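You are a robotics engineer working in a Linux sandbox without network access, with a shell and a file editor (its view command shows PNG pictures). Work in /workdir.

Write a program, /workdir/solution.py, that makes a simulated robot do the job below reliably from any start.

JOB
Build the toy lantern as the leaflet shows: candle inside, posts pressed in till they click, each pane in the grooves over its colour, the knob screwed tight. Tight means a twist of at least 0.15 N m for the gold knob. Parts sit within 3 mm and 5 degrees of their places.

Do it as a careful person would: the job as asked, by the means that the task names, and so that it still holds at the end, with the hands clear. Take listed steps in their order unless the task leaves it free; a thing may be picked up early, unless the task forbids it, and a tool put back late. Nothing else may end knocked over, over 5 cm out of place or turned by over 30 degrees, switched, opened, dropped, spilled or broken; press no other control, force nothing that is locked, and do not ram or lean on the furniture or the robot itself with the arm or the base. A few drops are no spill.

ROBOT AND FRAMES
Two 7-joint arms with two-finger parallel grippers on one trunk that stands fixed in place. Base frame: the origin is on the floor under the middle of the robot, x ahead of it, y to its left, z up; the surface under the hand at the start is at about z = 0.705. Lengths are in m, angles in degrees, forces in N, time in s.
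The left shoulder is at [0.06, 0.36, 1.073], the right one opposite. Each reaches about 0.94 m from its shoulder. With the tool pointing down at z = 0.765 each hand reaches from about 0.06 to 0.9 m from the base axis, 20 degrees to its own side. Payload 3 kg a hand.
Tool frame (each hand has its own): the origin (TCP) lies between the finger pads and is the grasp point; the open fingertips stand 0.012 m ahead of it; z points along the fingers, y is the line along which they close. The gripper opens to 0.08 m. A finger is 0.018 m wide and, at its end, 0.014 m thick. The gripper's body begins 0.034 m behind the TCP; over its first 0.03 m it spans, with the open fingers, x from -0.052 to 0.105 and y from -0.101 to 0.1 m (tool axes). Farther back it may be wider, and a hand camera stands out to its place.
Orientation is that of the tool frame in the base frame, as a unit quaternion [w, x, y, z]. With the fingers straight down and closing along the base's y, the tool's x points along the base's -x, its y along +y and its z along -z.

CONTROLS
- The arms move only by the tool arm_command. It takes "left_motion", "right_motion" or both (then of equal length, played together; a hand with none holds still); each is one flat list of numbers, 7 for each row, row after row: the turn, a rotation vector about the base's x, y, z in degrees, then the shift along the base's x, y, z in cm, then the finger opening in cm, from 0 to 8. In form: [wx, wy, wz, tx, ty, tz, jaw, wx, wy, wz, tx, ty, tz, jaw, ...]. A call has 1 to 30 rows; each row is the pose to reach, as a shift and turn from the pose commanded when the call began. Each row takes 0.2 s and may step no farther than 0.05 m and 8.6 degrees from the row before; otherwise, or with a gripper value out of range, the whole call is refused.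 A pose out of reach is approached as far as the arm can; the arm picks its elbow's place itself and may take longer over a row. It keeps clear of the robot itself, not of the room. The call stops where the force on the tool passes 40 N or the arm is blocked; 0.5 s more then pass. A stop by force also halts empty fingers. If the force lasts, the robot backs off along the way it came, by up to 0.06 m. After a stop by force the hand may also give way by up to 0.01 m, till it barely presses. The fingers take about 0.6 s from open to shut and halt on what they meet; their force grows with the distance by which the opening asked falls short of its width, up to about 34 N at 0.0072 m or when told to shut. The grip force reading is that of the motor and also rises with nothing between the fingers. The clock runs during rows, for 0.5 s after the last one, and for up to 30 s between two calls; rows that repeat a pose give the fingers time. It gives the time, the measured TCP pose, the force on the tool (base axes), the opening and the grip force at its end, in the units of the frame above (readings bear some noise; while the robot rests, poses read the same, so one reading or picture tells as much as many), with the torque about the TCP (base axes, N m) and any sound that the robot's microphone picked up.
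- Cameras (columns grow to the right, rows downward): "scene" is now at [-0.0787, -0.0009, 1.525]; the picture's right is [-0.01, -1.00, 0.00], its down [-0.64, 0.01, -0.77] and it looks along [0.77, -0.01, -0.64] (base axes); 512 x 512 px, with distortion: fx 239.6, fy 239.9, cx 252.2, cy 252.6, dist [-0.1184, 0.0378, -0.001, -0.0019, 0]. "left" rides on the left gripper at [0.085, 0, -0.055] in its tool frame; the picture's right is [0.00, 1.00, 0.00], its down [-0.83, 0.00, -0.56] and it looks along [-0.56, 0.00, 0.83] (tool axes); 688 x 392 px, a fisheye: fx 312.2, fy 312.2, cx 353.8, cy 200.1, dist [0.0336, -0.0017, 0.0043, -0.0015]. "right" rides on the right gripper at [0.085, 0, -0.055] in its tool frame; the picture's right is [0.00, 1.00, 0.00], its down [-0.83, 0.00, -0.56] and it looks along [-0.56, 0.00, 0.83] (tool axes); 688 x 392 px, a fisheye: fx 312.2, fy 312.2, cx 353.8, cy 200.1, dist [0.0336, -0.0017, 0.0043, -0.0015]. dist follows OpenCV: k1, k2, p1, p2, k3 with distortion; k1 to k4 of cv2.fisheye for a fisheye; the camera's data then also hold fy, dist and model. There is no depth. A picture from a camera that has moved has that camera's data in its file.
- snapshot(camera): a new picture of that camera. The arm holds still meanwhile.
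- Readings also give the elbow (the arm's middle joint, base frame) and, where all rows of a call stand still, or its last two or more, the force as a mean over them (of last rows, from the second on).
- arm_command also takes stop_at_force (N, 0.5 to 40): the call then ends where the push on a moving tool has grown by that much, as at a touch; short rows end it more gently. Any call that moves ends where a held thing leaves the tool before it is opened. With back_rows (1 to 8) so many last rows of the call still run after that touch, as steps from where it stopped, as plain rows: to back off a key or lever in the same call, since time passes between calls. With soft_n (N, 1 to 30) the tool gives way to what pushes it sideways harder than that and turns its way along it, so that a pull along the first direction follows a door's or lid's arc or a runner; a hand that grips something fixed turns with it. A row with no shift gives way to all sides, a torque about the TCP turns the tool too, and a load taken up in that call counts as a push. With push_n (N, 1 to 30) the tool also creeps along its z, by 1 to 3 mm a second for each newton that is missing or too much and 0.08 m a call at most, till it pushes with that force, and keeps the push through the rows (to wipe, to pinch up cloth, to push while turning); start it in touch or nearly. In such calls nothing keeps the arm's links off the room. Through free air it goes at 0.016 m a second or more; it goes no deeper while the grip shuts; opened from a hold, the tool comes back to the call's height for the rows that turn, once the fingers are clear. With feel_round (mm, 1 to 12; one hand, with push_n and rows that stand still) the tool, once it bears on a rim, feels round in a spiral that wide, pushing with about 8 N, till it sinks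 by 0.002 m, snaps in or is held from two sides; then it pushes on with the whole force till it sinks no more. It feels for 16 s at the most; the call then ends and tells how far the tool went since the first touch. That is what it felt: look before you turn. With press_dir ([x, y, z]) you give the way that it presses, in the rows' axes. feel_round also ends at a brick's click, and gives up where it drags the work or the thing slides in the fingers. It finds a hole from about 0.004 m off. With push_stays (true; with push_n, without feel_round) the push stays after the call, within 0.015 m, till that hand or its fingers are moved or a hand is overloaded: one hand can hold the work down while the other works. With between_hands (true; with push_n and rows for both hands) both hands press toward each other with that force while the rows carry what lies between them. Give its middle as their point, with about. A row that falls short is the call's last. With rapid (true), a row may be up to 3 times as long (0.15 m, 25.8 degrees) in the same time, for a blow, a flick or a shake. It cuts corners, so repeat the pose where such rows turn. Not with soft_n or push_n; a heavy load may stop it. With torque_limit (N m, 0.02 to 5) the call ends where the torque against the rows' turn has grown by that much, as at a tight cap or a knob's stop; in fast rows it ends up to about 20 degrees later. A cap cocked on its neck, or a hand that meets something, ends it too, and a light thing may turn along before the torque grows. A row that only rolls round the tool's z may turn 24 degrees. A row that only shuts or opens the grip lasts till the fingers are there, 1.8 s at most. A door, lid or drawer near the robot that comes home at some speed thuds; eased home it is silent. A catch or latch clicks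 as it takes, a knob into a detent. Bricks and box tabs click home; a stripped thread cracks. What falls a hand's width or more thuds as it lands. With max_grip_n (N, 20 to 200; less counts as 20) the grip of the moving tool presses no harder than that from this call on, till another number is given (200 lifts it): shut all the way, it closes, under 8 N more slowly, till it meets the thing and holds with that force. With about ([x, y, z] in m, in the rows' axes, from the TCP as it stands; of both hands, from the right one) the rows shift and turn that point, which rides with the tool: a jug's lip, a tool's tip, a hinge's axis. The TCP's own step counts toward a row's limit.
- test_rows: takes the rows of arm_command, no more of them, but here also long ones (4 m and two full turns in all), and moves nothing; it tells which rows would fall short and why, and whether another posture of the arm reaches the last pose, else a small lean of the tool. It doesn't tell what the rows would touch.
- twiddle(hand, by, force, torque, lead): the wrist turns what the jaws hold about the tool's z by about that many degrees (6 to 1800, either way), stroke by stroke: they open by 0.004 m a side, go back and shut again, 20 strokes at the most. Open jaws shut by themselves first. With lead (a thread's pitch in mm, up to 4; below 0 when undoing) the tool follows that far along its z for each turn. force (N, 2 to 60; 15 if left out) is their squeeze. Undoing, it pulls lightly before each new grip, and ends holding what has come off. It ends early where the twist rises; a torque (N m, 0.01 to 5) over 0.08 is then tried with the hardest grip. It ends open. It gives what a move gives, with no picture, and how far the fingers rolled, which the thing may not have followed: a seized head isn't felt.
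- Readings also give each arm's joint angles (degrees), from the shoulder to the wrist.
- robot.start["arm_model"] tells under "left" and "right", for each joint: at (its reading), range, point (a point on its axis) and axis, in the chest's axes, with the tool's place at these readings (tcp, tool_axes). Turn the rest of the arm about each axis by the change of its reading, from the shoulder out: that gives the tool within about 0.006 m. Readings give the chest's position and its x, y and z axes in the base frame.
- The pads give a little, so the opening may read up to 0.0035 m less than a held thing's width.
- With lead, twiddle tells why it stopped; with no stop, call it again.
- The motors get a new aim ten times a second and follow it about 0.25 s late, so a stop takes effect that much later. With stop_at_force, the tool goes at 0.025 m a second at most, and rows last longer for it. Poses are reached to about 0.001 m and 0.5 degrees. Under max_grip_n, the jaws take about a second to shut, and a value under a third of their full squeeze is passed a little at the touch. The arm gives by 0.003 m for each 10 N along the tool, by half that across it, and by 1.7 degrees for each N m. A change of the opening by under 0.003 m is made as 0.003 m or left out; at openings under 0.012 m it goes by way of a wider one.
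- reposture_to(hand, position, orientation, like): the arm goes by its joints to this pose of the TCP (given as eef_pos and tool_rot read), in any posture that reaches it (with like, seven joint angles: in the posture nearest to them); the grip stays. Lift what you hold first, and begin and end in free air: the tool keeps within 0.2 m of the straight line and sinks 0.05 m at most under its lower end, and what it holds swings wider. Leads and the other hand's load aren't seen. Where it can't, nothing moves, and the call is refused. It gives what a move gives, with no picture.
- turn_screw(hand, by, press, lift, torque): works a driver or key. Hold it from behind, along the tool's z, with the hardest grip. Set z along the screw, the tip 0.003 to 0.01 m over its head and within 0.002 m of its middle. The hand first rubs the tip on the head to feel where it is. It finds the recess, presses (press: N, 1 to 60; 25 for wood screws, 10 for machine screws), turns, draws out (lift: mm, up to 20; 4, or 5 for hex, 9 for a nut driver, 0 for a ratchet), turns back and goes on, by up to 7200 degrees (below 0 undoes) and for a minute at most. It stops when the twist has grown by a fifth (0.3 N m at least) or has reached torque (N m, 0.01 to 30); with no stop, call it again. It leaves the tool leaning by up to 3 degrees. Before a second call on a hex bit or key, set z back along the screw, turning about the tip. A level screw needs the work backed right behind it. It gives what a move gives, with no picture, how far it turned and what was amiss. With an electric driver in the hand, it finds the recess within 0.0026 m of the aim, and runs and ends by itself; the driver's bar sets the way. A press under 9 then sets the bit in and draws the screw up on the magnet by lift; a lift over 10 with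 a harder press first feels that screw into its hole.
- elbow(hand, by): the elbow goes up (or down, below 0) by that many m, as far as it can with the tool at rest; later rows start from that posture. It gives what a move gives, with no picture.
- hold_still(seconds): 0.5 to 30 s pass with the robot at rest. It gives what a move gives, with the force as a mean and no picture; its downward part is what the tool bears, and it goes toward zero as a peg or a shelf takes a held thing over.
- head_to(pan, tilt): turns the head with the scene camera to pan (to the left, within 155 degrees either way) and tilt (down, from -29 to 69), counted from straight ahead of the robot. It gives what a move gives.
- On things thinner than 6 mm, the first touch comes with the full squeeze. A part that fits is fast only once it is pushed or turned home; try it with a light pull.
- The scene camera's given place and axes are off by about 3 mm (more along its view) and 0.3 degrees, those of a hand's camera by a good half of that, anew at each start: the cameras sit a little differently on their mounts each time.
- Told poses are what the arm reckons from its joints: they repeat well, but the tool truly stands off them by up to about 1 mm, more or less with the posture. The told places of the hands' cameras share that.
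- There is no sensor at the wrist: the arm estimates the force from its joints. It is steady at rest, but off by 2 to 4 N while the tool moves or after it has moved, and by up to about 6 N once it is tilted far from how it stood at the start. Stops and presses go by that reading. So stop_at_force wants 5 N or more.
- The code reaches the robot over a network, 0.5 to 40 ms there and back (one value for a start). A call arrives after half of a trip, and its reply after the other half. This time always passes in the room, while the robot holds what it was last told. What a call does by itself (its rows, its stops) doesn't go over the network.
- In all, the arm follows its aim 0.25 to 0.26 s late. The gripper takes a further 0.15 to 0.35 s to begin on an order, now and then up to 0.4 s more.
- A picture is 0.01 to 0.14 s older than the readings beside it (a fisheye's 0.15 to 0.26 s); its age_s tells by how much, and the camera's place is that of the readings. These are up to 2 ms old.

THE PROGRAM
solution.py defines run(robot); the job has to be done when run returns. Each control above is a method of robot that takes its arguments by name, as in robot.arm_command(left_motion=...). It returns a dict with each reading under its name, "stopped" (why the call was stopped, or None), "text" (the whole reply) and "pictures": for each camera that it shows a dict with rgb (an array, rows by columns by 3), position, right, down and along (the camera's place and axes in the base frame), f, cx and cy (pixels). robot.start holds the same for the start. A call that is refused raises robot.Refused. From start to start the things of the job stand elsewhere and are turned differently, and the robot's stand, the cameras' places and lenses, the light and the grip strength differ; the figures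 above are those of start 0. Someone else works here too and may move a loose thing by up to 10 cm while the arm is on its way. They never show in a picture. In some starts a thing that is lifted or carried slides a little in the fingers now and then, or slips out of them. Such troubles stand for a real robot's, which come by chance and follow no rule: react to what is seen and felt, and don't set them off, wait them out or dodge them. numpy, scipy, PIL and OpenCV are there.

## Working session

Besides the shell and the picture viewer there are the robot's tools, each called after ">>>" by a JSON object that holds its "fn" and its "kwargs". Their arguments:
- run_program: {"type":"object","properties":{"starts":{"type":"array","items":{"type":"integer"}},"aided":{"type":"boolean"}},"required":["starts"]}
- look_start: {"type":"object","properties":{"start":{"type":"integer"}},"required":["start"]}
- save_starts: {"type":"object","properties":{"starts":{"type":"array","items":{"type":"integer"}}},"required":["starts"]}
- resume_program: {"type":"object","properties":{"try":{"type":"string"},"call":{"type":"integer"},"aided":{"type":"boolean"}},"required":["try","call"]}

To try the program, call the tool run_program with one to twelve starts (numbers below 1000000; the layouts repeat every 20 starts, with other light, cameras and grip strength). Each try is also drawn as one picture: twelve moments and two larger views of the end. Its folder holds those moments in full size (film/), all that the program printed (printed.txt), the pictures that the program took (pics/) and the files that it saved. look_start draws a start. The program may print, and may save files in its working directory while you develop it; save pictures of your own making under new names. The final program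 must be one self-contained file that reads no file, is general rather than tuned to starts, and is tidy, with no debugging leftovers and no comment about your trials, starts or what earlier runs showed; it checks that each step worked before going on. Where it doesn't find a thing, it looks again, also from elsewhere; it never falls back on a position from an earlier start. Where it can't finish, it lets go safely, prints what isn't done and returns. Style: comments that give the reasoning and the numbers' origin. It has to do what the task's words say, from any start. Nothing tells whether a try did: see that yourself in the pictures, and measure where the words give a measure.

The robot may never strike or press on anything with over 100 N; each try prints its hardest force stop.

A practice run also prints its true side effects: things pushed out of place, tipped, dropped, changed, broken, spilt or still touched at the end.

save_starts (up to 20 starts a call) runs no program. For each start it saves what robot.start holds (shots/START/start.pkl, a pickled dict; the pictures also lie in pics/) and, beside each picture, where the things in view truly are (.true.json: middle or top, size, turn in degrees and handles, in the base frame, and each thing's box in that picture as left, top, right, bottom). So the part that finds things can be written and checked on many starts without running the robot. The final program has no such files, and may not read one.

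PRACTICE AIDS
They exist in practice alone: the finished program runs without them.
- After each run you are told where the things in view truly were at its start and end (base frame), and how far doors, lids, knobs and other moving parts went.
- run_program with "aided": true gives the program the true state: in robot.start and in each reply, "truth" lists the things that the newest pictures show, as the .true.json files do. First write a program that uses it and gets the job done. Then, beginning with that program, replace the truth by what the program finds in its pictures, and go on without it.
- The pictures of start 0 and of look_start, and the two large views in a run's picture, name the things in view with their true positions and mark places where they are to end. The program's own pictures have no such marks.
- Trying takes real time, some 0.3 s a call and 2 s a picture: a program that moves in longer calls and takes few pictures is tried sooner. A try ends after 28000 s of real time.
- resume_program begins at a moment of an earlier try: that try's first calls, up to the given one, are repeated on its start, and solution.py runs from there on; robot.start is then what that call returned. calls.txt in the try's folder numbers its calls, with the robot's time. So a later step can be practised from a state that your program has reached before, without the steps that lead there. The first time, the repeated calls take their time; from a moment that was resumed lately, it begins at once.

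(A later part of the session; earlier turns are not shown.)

View /workdir/pics/s0.png

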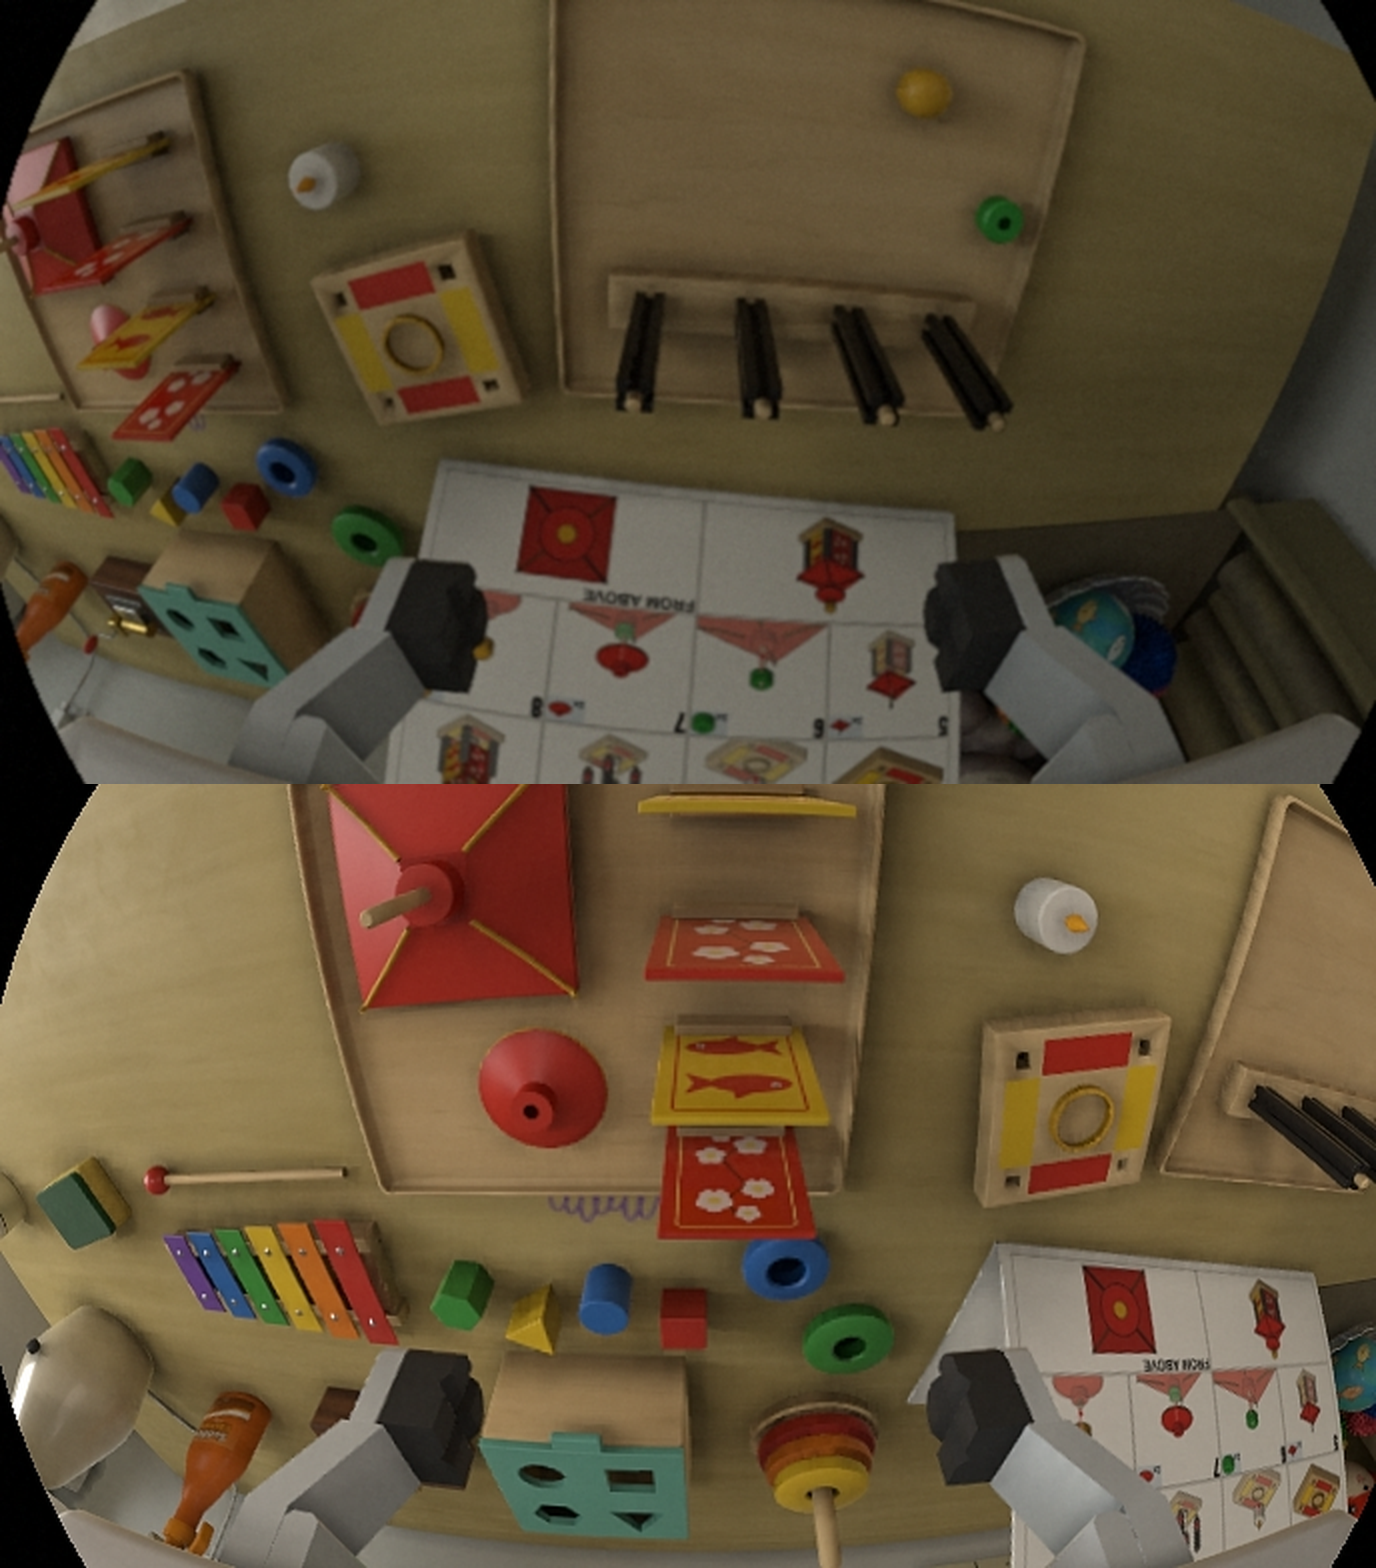

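```bash
cd /workdir; python3 -c "
import pickle,numpy as np
from PIL import Image
for part in range(2):
    o=Image.new('RGB',(688*2,392*5))
    for i in range(5):
        s=pickle.load(open(f'shots/{part*5+i+1}/start.pkl','rb'))
        o.paste(Image.fromarray(s['pictures']['left']['rgb']).rotate(180),(0,392*i))
        o.paste(Image.fromarray(s['pictures']['right']['rgb']).rotate(180),(688,392*i))
    o.save(f'pics/m{part}.png')
"
```

```text
(no output)
```

View /workdir/pics/m0.png

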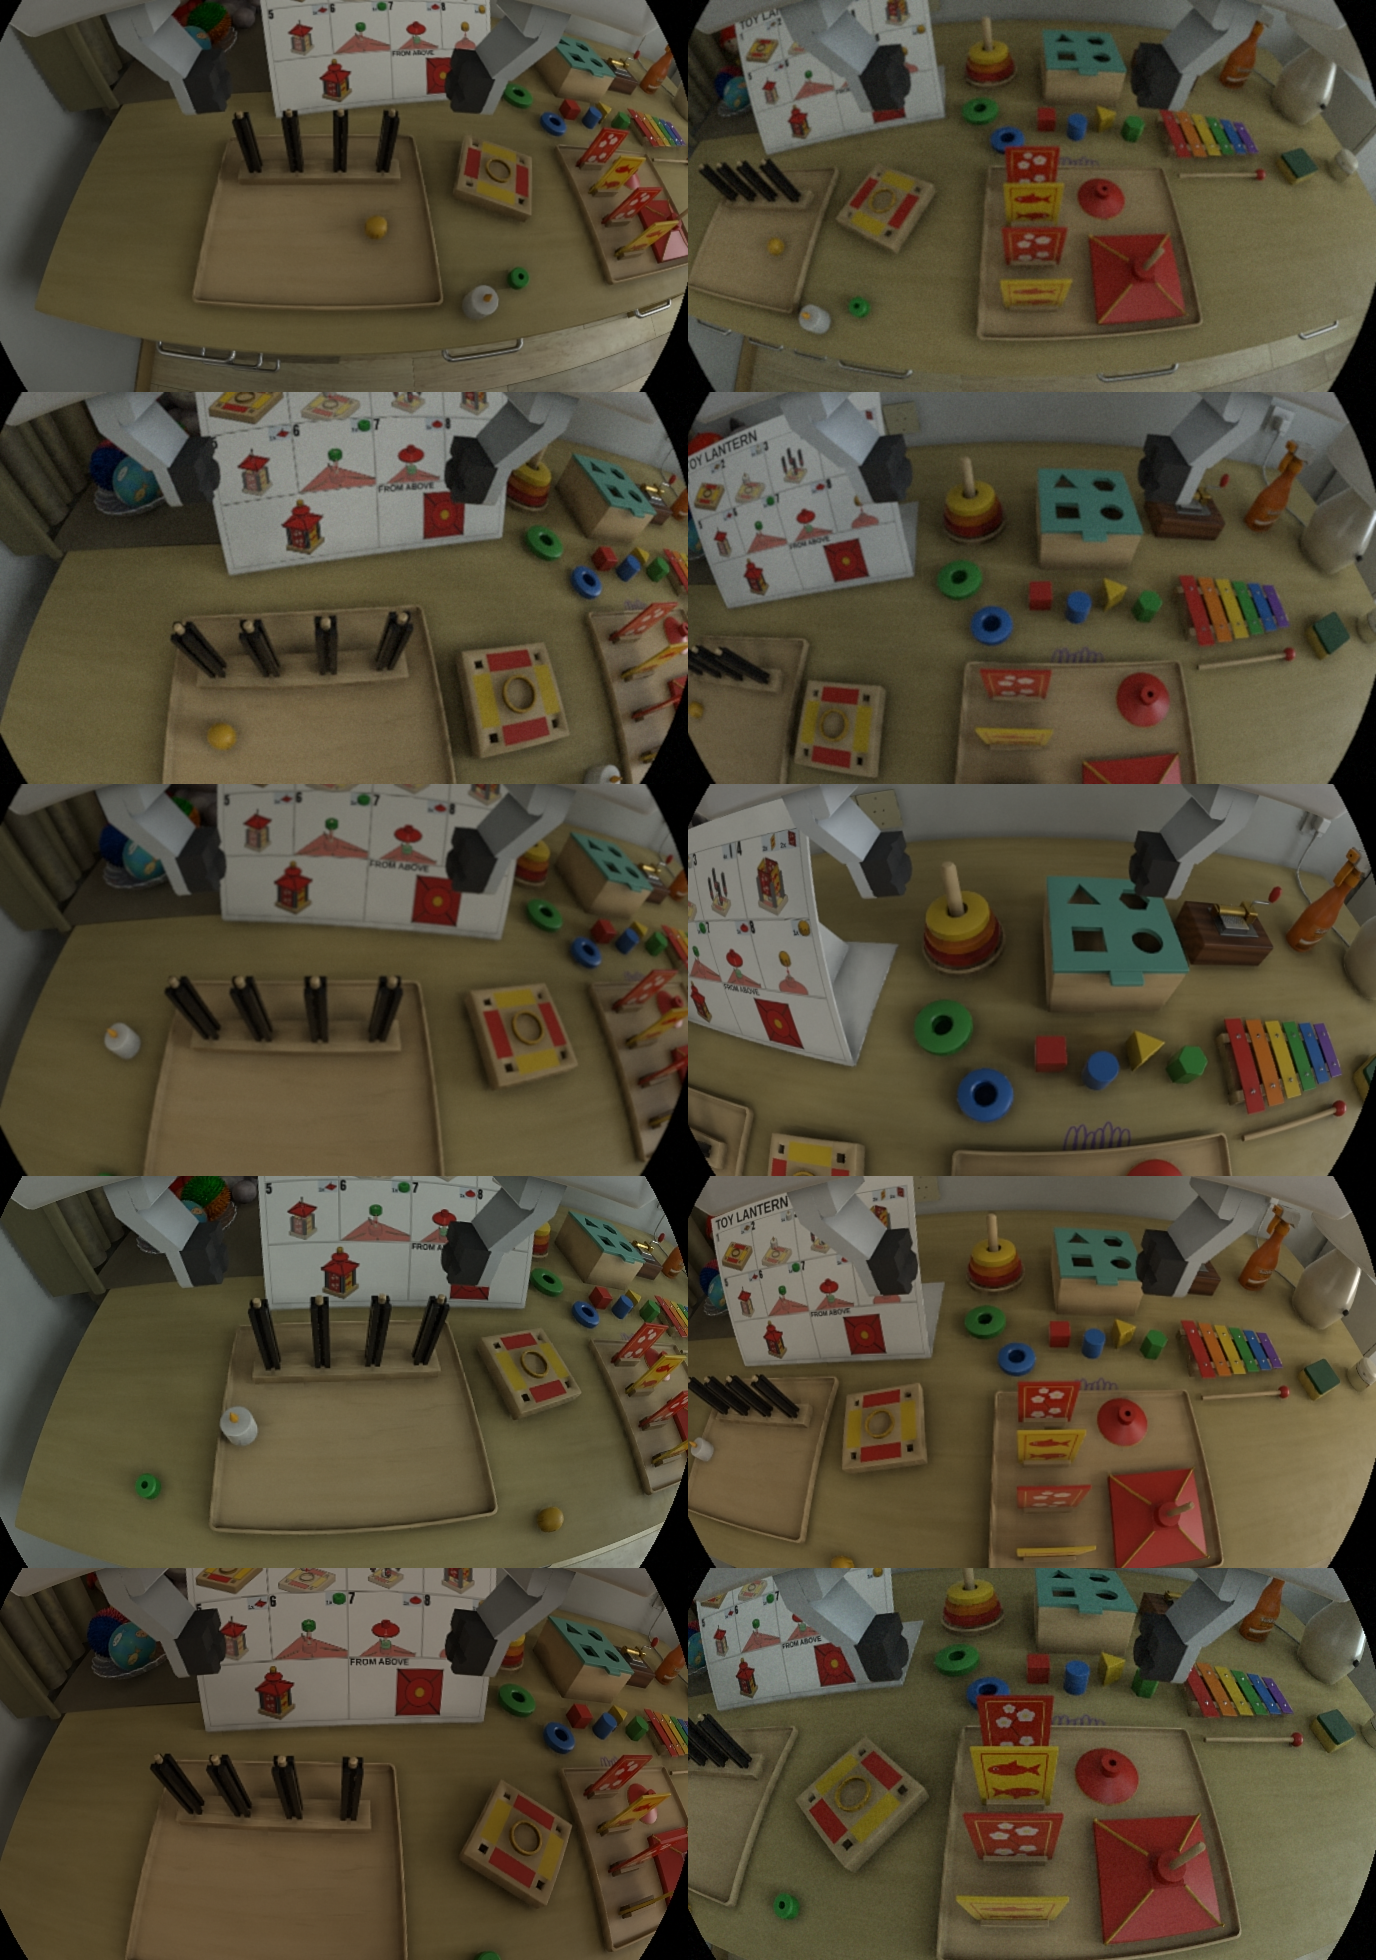

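>>> {"fn": "look_start", "kwargs": {"start": 2}}

```text
t: 0.0
left_eef_pos: [0.5908, 0.1359, 0.9901]
left_tool_rot: [0.0, 0.0, 1.0, 0.0]
left_ft_force: [0.0, 0.0, 0.0]
left_torque: [0.0, 0.0, 0.0]
left_grip_width: 0.0799
left_grip_force: 0.1
left_joint angles: [18.1, 9.9, 4.9, 118.4, -1.0, 51.7, 23.6]
left_elbow: [0.1868, 0.3111, 1.3699]
right_eef_pos: [0.6188, -0.3167, 1.0581]
right_tool_rot: [0.0, 0.001, 1.0, 0.0]
right_ft_force: [0.0, 0.0, 0.0]
right_torque: [0.0, 0.0, 0.0]
right_grip_width: 0.0799
right_grip_force: 0.1
right_joint angles: [5.1, 2.9, -0.6, 117.0, 0.0, 60.2, 4.5]
right_elbow: [0.1579, -0.3519, 1.3839]
chest position: [0.0, -0.0001, 1.0728]
chest axes: [[1.0, -0.0002, 0.0], [0.0002, 1.0, 0.0], [0.0, 0.0, 1.0]]
head pan, tilt: [-11.7, 54.9]
pictures: runs/002_start2/pics/000_scene.png, runs/002_start2/pics/000_right.png, runs/002_start2/pics/000_left.png
```

```bash
mkdir -p /workdir/dev; cd /workdir; cat > dev/lib0.py <<'E'
import numpy as np, cv2, pickle
from scipy.spatial.transform import Rotation as Rot
DOWN = np.diag([-1.0, 1.0, -1.0])
def Rz(d): return Rot.from_euler('z', d, degrees=True).as_matrix()
def Ry(d): return Rot.from_euler('y', d, degrees=True).as_matrix()
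def Rx(d): return Rot.from_euler('x', d, degrees=True).as_matrix()
def q2R(q): return Rot.from_quat([q[1], q[2], q[3], q[0]]).as_matrix()
class B:
    def __init__(s, robot):
        s.r = robot; s.last = robot.start; s.jaw = {h: robot.start[h+'_grip_width'] for h in ('left','right')}
        s.n=0
    def pose(s, h): return np.array(s.last[h+'_eef_pos']), q2R(s.last[h+'_tool_rot'])
    def move(s, h, p=None, R=None, jaw=None, step=0.04, astep=8, **kw):
        p0, R0 = s.pose(h)
        p = p0 if p is None else np.array(p, float); R = R0 if R is None else R
        if jaw is not None: s.jaw[h] = jaw
        w = Rot.from_matrix(R @ R0.T).as_rotvec(degrees=True); d = p - p0
        n = int(max(1, np.ceil(np.linalg.norm(d)/step), np.ceil(np.linalg.norm(w)/astep)))
        if n > 30:
            s.move(h, p0+d/2, Rot.from_rotvec(w/2, degrees=True).as_matrix() @ R0, step=step, astep=astep, **kw)
            return s.move(h, p, R, step=step, astep=astep, **kw)
        rows = []
        for i in range(1, n+1): rows += list(w*i/n) + list(d*100*i/n) + [min(8,s.jaw[h]*100)]
        s.last = s.r.arm_command(**{h+'_motion': [float(x) for x in rows]}, **kw)
        print(h, 'to', np.round(p,4), 'got', s.last[h+'_eef_pos'], 'F', s.last[h+'_ft_force'], 'w', s.last[h+'_grip_width'], s.last['stopped'], list(s.last.get('pictures',{})))
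        return s.last
    def snap(s, cam, name=None):
        r = s.r.snapshot(camera=cam)
        s.n+=1
        pickle.dump(r, open(f'snap_{s.n:02d}_{name or cam}.pkl','wb'))
        return r
    def camto(s,h,c,R):
        return s.move(h, np.array(c)-R@np.array([0.085,0,-0.055]), R)
E
cat dev/lib0.py > solution.py; cat >> solution.py <<'E'
def run(robot):
    b=B(robot)
    print(robot.start['truth'])
    r=b.move('right',[0.45,-0.40,1.05],DOWN)
    print(r['text']); print(r.keys())
    for i,(y,z,x,t) in enumerate([(0.13,1.03,0.60,-42),(0.22,1.0,0.69,-48),(0.04,1.0,0.72,-48),(0.22,0.92,0.67,-48),(0.04,0.92,0.69,-48),(0.13,1.07,0.70,-40)]):
        b.camto('left',[x,y,z],Rz(10)@Ry(t)@DOWN)
        r=b.snap('left','leaf')
    print(r['text']); print(r.keys())
    b.move('left',[0.55,0.15,1.05],DOWN)
    # base
    b.camto('left',[0.573-0.07,-0.07,0.88],DOWN); b.snap('left','base')
    b.move('left',[0.55,0.0,1.0],DOWN)
    b.camto('left',[0.573,-0.07,0.89],Ry(34)@DOWN); b.snap('left','base')
    b.move('left',[0.55,0.15,1.05],DOWN)
    b.camto('left',[0.617,0.142,0.96],Ry(34)@DOWN); b.snap('left','post')
    b.camto('left',[0.617-0.085,0.142,0.93],DOWN); b.snap('left','post')
    b.camto('left',[0.617-0.16,0.142,0.86],Ry(-20)@DOWN); b.snap('left','post')
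    b.move('left',[0.5,0.25,1.0],DOWN)
    b.camto('left',[0.539-0.085,0.251,0.82],DOWN); b.snap('left','knob')
    b.move('left',[0.45,0.15,0.9],DOWN)
    b.camto('left',[0.379-0.085,0.085,0.81],DOWN); b.snap('left','bead')
    b.move('left',[0.45,0.25,1.0],DOWN)
    b.camto('right',[0.484-0.12,-0.447,0.92],DOWN); b.snap('right','roof')
    b.camto('right',[0.484-0.2,-0.447,0.84],Ry(-25)@DOWN); b.snap('right','roof')
    b.move('right',[0.45,-0.45,1.0],DOWN)
    b.camto('right',[0.623-0.085,-0.475,0.9],DOWN); b.snap('right','round')
    b.move('right',[0.45,-0.3,1.0],DOWN)
    b.camto('right',[0.454-0.14,-0.3,0.88],Ry(-10)@DOWN); b.snap('right','pane')
    b.move('right',[0.45,-0.2,1.0],DOWN)
    b.camto('right',[0.449-0.1,-0.179,0.85],DOWN); b.snap('right','candle')
    b.move('right',[0.45,-0.2,1.0],DOWN)
E
```

```text
(no output)
```

>>> {"fn": "run_program", "kwargs": {"starts": [2], "aided": true}}

```text
start 2: the program ran to its end; ended at 57 s after 47 calls; force stops 0; side effects: none; picture: runs/003_start2/film.png
truly, at the start (base frame, m): lantern base middle [0.573, -0.07, 0.72], turned 92.0 degrees; toy candle middle [0.449, -0.179, 0.729], turned 127.0 degrees; red picture pane middle [0.634, -0.308, 0.759], turned -91.0 degrees; yellow picture pane middle [0.574, -0.307, 0.759], turned -91.0 degrees; yellow picture pane middle [0.454, -0.304, 0.759], turned -91.0 degrees; red picture pane middle [0.514, -0.305, 0.759], turned -91.0 degrees; square lantern roof middle [0.484, -0.447, 0.758], turned -91.0 degrees; green lantern bead middle [0.379, 0.085, 0.713], turned -78.0 degrees; round lantern roof middle [0.623, -0.475, 0.724], turned 40.0 degrees; lantern post middle [0.61, 0.261, 0.774], turned -86.0 degrees; lantern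 post middle [0.613, 0.202, 0.774], turned -86.0 degrees; lantern post middle [0.617, 0.142, 0.774], turned -86.0 degrees; lantern post middle [0.621, 0.082, 0.774], turned -86.0 degrees; gold knob middle [0.539, 0.251, 0.721], turned -130.0 degrees; tray of lantern posts middle [0.555, 0.168, 0.715], turned -86.0 degrees; lantern leaflet middle [0.883, 0.089, 0.838], turned -80.0 degrees
truly, at the end (base frame, m): lantern base middle [0.573, -0.07, 0.72], turned 92.0 degrees; toy candle middle [0.449, -0.179, 0.729], turned 127.0 degrees; red picture pane middle [0.634, -0.308, 0.759], turned -91.0 degrees; yellow picture pane middle [0.574, -0.307, 0.759], turned -91.0 degrees; yellow picture pane middle [0.454, -0.304, 0.759], turned -91.0 degrees; red picture pane middle [0.514, -0.305, 0.759], turned -91.0 degrees; square lantern roof middle [0.484, -0.447, 0.758], turned -91.0 degrees; green lantern bead middle [0.379, 0.085, 0.713], turned -78.0 degrees; round lantern roof middle [0.623, -0.475, 0.724], turned 40.0 degrees; lantern post middle [0.61, 0.261, 0.774], turned -86.0 degrees; lantern post middle [0.613, 0.202, 0.774], turned -86.0 degrees; lantern post middle [0.617, 0.142, 0.774], turned -86.0 degrees; lantern post middle [0.621, 0.082, 0.774], turned -86.0 degrees; gold knob middle [0.539, 0.251, 0.721], turned -130.0 degrees; tray of lantern posts middle [0.555, 0.168, 0.715], turned -86.0 degrees; tray of lantern panes middle [0.541, -0.386, 0.716], turned -91.0 degrees
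truly, parts that move: left birch drawer slides from 0 (shut) to 304 (open) mm: 0 at the start, 0 to 0 on the way, 0 at the end; top grey drawer slides from 0 (shut) to 296 (open) mm: 0 at the start, 0 to 0 on the way, 0 at the end; middle birch drawer slides from 0 (shut) to 304 (open) mm: 0 at the start, 0 to 0 on the way, 0 at the end
t [0.8159, 0.0582, 1.0258] F [-0.4, 2.6, 0.4] w 0.0799 None []
left to [0.7663 0.237  0.9464] got [0.7659, 0.2361, 0.9466] F [0.3, 0.3, 0.6] w 0.0799 None []
left to [0.7863 0.057  0.9464] got [0.787, 0.0573, 0.9464] F [-0.4, 1.5, -0.9] w 0.0799 None []
left to [0.7989 0.1474 1.0825] got [0.7993, 0.147, 1.0825] F [-1.4, 0.1, -0.7] w 0.0799 None []
taken
dict_keys(['stopped', 'text', 'taken', 'truth', 'pictures'])
left to [0.55 0.15 1.05] got [0.5496, 0.1508, 1.0509] F [-1.2, 0.4, -0.4] w 0.0799 None []
left to [ 0.588 -0.07   0.825] got [0.5878, -0.0697, 0.8242] F [-1.7, 0.7, -1.0] w 0.0799 None []
left to [0.55 0.   1.  ] got [0.5498, -0.0001, 1.001] F [-0.3, 0.7, 0.3] w 0.0799 None []
left to [ 0.6127 -0.07    0.7969] got [0.6122, -0.0693, 0.7959] F [0.0, 0.8, -1.8] w 0.0799 None []
left to [0.55 0.15 1.05] got [0.5511, 0.1491, 1.0497] F [-0.3, -1.0, -1.8] w 0.0799 None []
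left to [0.6567 0.142  0.8669] got [0.6574, 0.1415, 0.8665] F [-0.7, -0.2, -2.1] w 0.0799 None []
left to [0.617 0.142 0.875] got [0.6163, 0.142, 0.8758] F [-0.4, 0.8, -0.2] w 0.0799 None []
left to [0.5557 0.142  0.8374] got [0.5557, 0.1419, 0.8377] F [-2.0, 1.0, 1.0] w 0.0799 None []
left to [0.5  0.25 1.  ] got [0.4995, 0.2507, 0.9999] F [-0.8, 0.7, -1.5] w 0.0799 None []
left to [0.539 0.251 0.765] got [0.5398, 0.2509, 0.7646] F [-2.0, 0.1, -0.3] w 0.0799 None []
left to [0.45 0.15 0.9 ] got [0.4497, 0.1495, 0.9001] F [-0.4, 0.7, 0.0] w 0.0799 None []
left to [0.379 0.085 0.755] got [0.3792, 0.0853, 0.7543] F [-0.3, 0.2, -0.1] w 0.0799 None []
left to [0.45 0.25 1.  ] got [0.4502, 0.2499, 1.0002] F [-0.9, 1.0, -0.9] w 0.0799 None []
right to [ 0.449 -0.447  0.865] got [0.4482, -0.4471, 0.8656] F [1.6, 1.4, 0.5] w 0.0799 None []
right to [ 0.3843 -0.447   0.8261] got [0.388, -0.4464, 0.8279] F [1.0, -0.2, 0.0] w 0.0799 None []
right to [ 0.45 -0.45  1.  ] got [0.4011, -0.4482, 0.8658] F [0.6, 2.3, 0.3] w 0.0799 None []
right to [ 0.623 -0.475  0.845] got [0.6238, -0.4751, 0.8446] F [0.3, -0.5, 0.9] w 0.0799 None []
right to [ 0.45 -0.3   1.  ] got [0.4496, -0.3005, 1.0001] F [0.7, 0.0, 1.1] w 0.0799 None []
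right to [ 0.4073 -0.3     0.8406] got [0.4067, -0.3, 0.8405] F [-0.7, -0.4, -0.4] w 0.0799 None []
right to [ 0.45 -0.2   1.  ] got [0.4503, -0.2, 0.9997] F [-0.1, 1.6, 1.1] w 0.0799 None []
right to [ 0.434 -0.179  0.795] got [0.4342, -0.179, 0.7949] F [-1.1, 0.1, -0.4] w 0.0799 None []
right to [ 0.45 -0.2   1.  ] got [0.4497, -0.2, 1.0002] F [0.8, 0.4, -0.3] w 0.0799 None []
```

```bash
cd /workdir; ls -R runs/003_start2 | head -80; head -c 3000 runs/003_start2/printed.txt | tail -c 600; sed -n 2,32p runs/003_start2/printed.txt | cut -c1-200; head -20 runs/003_start2/calls.txt | cut -c1-250
```

```text
runs/003_start2:
calls.txt
film
film.png
pics
printed.txt
snap_01_leaf.pkl
snap_02_leaf.pkl
snap_03_leaf.pkl
snap_04_leaf.pkl
snap_05_leaf.pkl
snap_06_leaf.pkl
snap_07_base.pkl
snap_08_base.pkl
snap_09_post.pkl
snap_10_post.pkl
snap_11_post.pkl
snap_12_knob.pkl
snap_13_bead.pkl
snap_14_roof.pkl
snap_15_roof.pkl
snap_16_round.pkl
snap_17_pane.pkl
snap_18_candle.pkl
solution.py

runs/003_start2/film:
00_0s.png
01_6s.png
02_11s.png
03_17s.png
04_22s.png
05_29s.png
06_29s.png
07_34s.png
08_42s.png
09_48s.png
10_55s.png
11_57s.png

runs/003_start2/pics:
000_left.json
000_left.png
000_right.json
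000_right.png
000_scene.json
000_scene.png
003_left.json
003_left.png
005_left.json
005_left.png
008_left.json
008_left.png
010_left.json
010_left.png
012_left.json
012_left.png
015_left.json
015_left.png
018_left.json
018_left.png
022_left.json
022_left.png
026_left.json
026_left.png
028_left.json
028_left.png
030_left.json
030_left.png
034_left.json
034_left.png
038_left.json
038_left.png
041_right.json
041_right.png
044_right.json
044_right.png
047_right.json
047_right.png
051_right.json
993, 1.0493] F [-0.2, 0.6, -0.6] w 0.0799 None []
t: 1.5
left_eef_pos: [0.591, 0.136, 0.99]
left_tool_rot: [0.0, 0.0, 1.0, 0.0]
left_ft_force: [-1.1, 0.0, -0.7]
left_torque: [0.05, -0.14, 0.0]
left_grip_width: 0.0799
left_grip_force: 0.0
left_joint angles: [18.1, 9.9, 4.9, 118.3, -1.0, 51.8, 23.6]
left_elbow: [0.1868, 0.3111, 1.3699]
right_eef_pos: [0.4492, -0.3993, 1.0493]
right_tool_rot: [0.002, 0.001, 1.0, 0.001]
right_ft_force: [-0.2, 0.6, -0.6]
right_torque: [-0.03, -0.06, 0.0]
right_grip_width: 0.0799
right_grip_force: 0.0
right_joint angles: [0.0, -26.4, -5.6, 148.8, -2.8, 57.3, -3.4]
rright to [ 0.45 -0.4   1.05] got [0.4492, -0.3993, 1.0493] F [-0.2, 0.6, -0.6] w 0.0799 None []
t: 1.5
left_eef_pos: [0.591, 0.136, 0.99]
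left_tool_rot: [0.0, 0.0, 1.0, 0.0]
left_ft_force: [-1.1, 0.0, -0.7]
left_torque: [0.05, -0.14, 0.0]
left_grip_width: 0.0799
left_grip_force: 0.0
left_joint angles: [18.1, 9.9, 4.9, 118.3, -1.0, 51.8, 23.6]
left_elbow: [0.1868, 0.3111, 1.3699]
right_eef_pos: [0.4492, -0.3993, 1.0493]
right_tool_rot: [0.002, 0.001, 1.0, 0.001]
right_ft_force: [-0.2, 0.6, -0.6]
right_torque: [-0.03, -0.06, 0.0]
right_grip_width: 0.0799
right_grip_force: 0.0
right_joint angles: [0.0, -26.4, -5.6, 148.8, -2.8, 57.3, -3.4]
right_elbow: [-0.0068, -0.3678, 1.393]
right joints allow a turn about the tool's z of: [170.0, -250.0]
chest position: [0.0002, 0.0, 1.0728]
chest axes: [[1.0, 0.0, -0.0002], [0.0, 1.0, -0.0001], [0.0002, 0.0001, 1.0]]
head pan, tilt: [-11.7, 54.9]
dict_keys(['stopped', 'text', 't', 'left_eef_pos', 'left_tool_rot', 'left_ft_force', 'left_torque', 'left_grip_width', 'left_grip_force', 'left_joint angles', 'left_elbow', 'right_eef_pos', 'right_too
left to [0.6985 0.1474 1.046 ] got [0.6979, 0.1467, 1.0467] F [0.1, 0.0, 0.0] w 0.0799 None []
left to [0.7863 0.237  1.0264] got [0.7866, 0.237, 1.0261] F [-1.6, 0.1, -0.6] w 0.0799 None []
left to [0.8163 0.057  1.0264] got [0.8159, 0.0582, 1.0258] F [-0.4, 2.6, 0.4] w 0.0799 None []
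left to [0.7663 0.237  0.9464] got [0.7659, 0.2361, 0.9466] F [0.3, 0.3, 0.6] w 0.0799 None []
left to [0.7863 0.057  0.9464] got [0.787, 0.0573, 0.9464] F [-0.4, 1.5, -0.9] w 0.0799 None []
left to [0.7989 0.1474 1.0825] got [0.7993, 0.147, 1.0825] F [-1.4, 0.1, -0.7] w 0.0799 None []
taken
dict_keys(['stopped', 'text', 'taken', 'truth', 'pictures'])
1 1.5 s arm_command
2 3.3 s arm_command
3 3.3 s snapshot
4 4.6 s arm_command
5 4.6 s snapshot
6 6.2 s arm_command
7 6.2 s snapshot
8 8.2 s arm_command
9 8.3 s snapshot
10 9.8 s arm_command
11 9.8 s snapshot
12 11.3 s arm_command
13 11.4 s snapshot
14 13.4 s arm_command
15 15.6 s arm_command
16 15.6 s snapshot
17 17.2 s arm_command
18 19.5 s arm_command
19 19.6 s snapshot
20 22.4 s arm_command
```

```bash
cd /workdir; cat > dev/mont.py <<'E'
import sys,pickle,glob
from PIL import Image
# usage: mont.py out scale cols files...
out,scale,cols=sys.argv[1],float(sys.argv[2]),int(sys.argv[3]); fs=sys.argv[4:]
ims=[]
for f in fs:
    if f.endswith('.pkl'):
        r=pickle.load(open(f,'rb')); im=Image.fromarray(list(r['pictures'].values())[0]['rgb'])
    else: im=Image.open(f).convert('RGB')
    if im.size==(688,392): im=im.rotate(180)
    ims.append(im.resize((int(im.width*scale),int(im.height*scale)),Image.LANCZOS))
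w=max(i.width for i in ims);h=max(i.height for i in ims)
o=Image.new('RGB',(w*cols,h*((len(ims)+cols-1)//cols)))
for i,im in enumerate(ims): o.paste(im,(w*(i%cols),h*(i//cols)))
o.save(out)
E
python3 dev/mont.py pics/a.png 1.4 2 runs/003_start2/snap_0[1-6]*.pkl
```

```text
(no output)
```

View /workdir/pics/a.png

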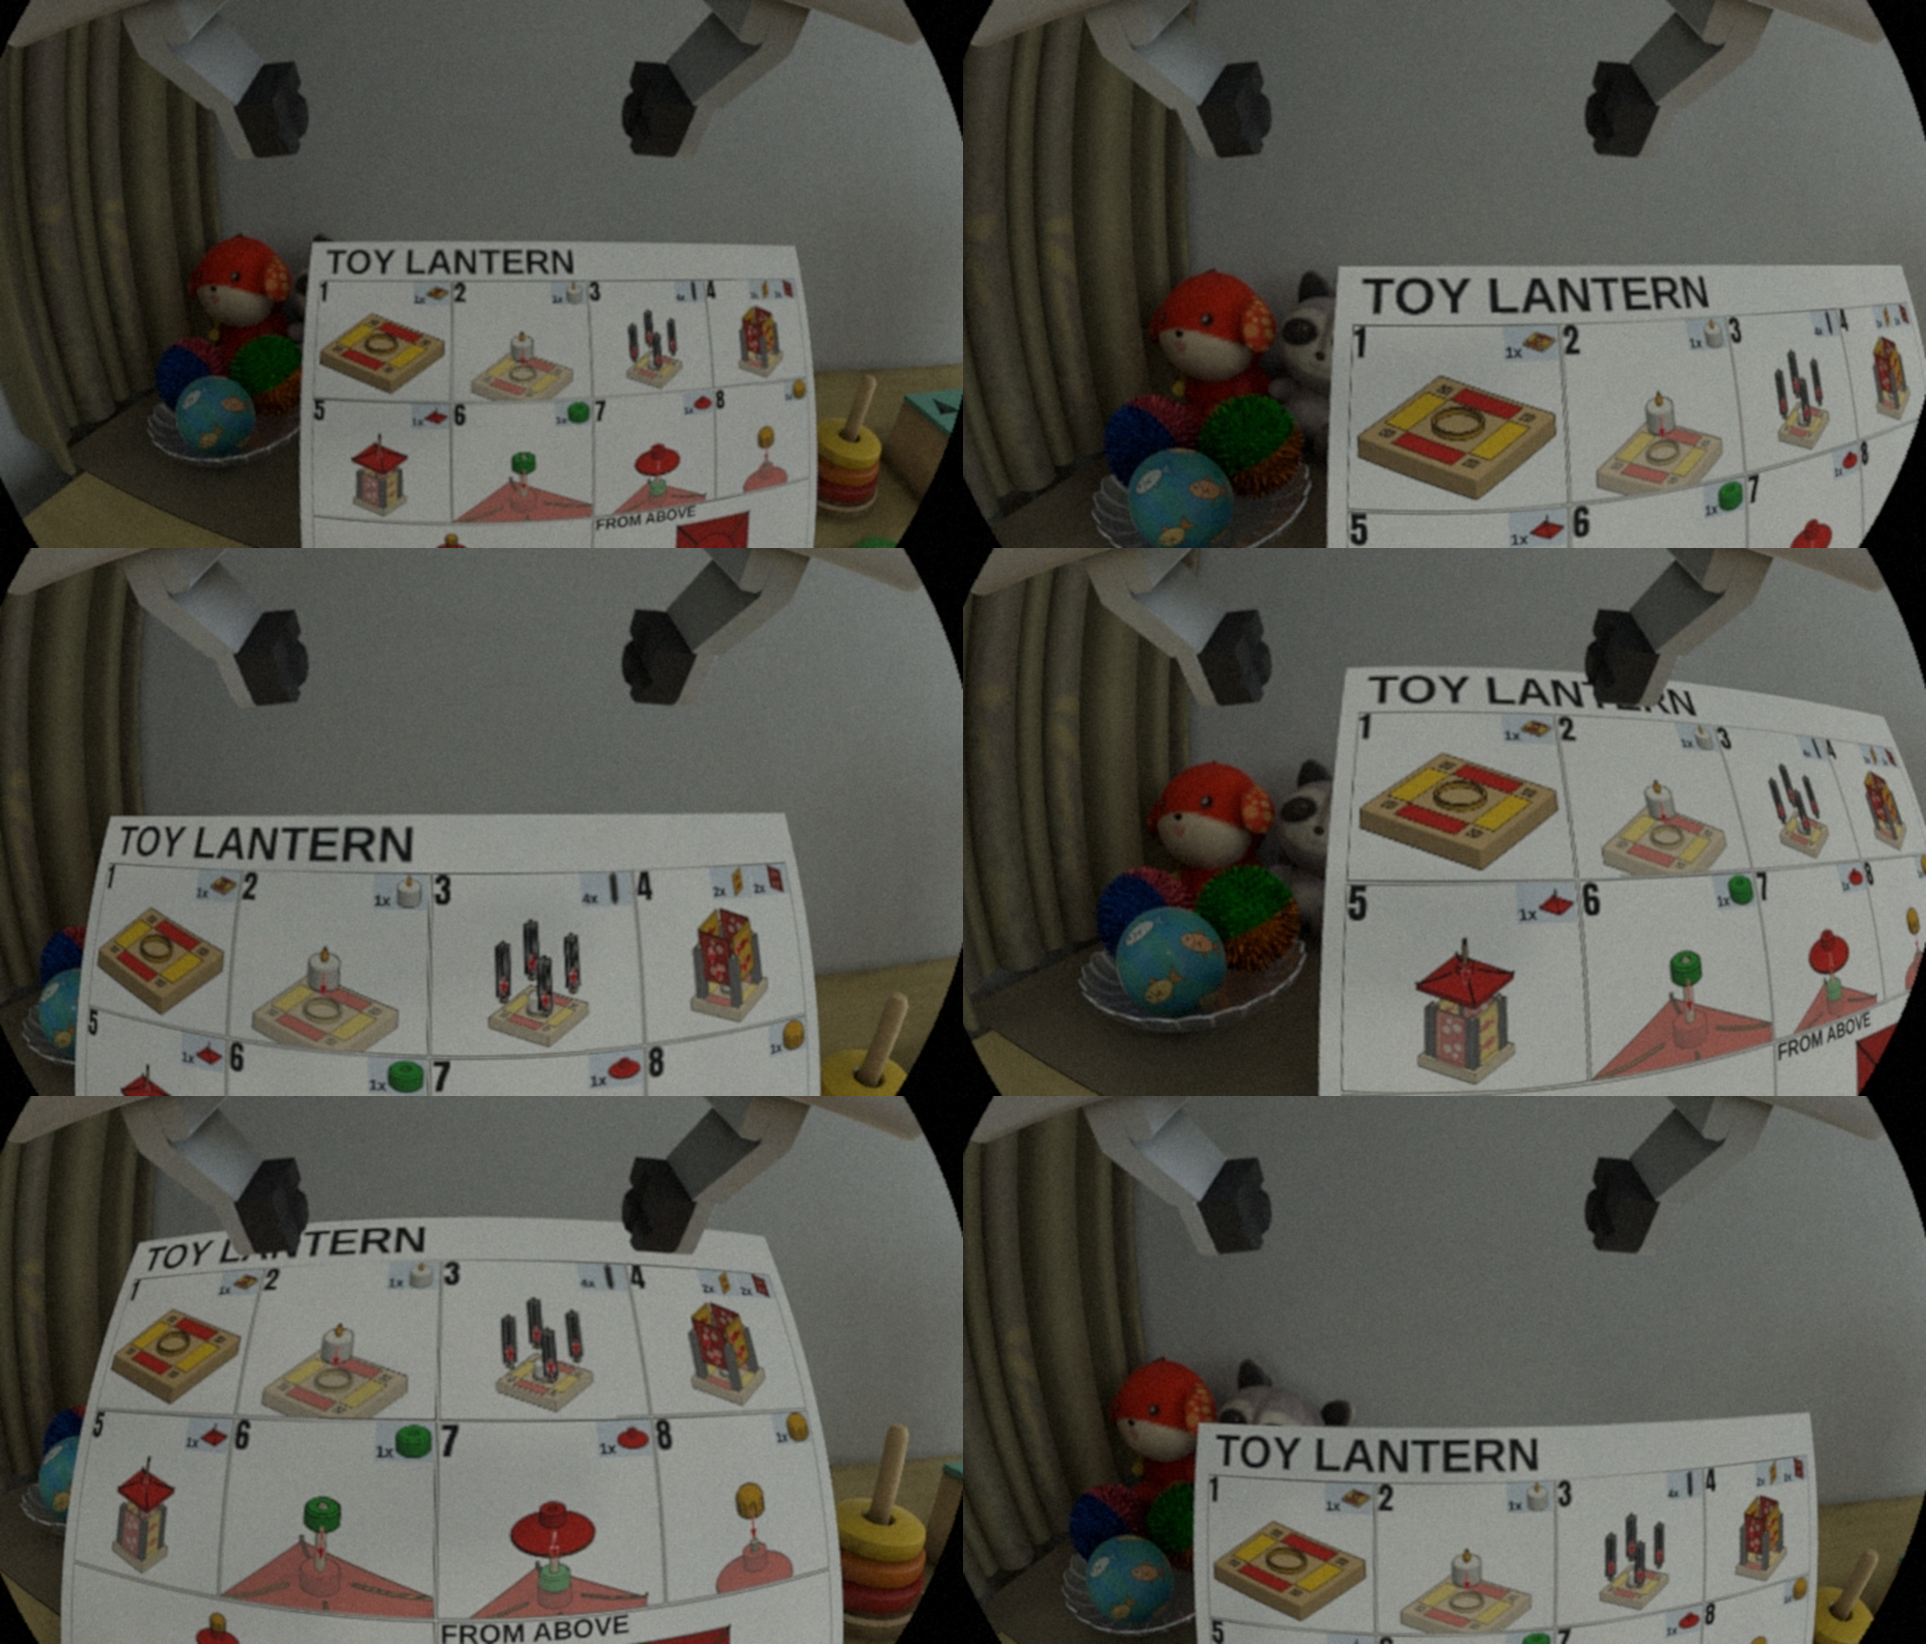

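```bash
cd /workdir; python3 dev/mont.py pics/a.png 1.4 2 runs/003_start2/snap_0[7-9]*.pkl runs/003_start2/snap_1[0-2]*.pkl;  python3 dev/mont.py pics/b.png 1.4 2 runs/003_start2/snap_1[3-8]*.pkl
```

```text
(no output)
```

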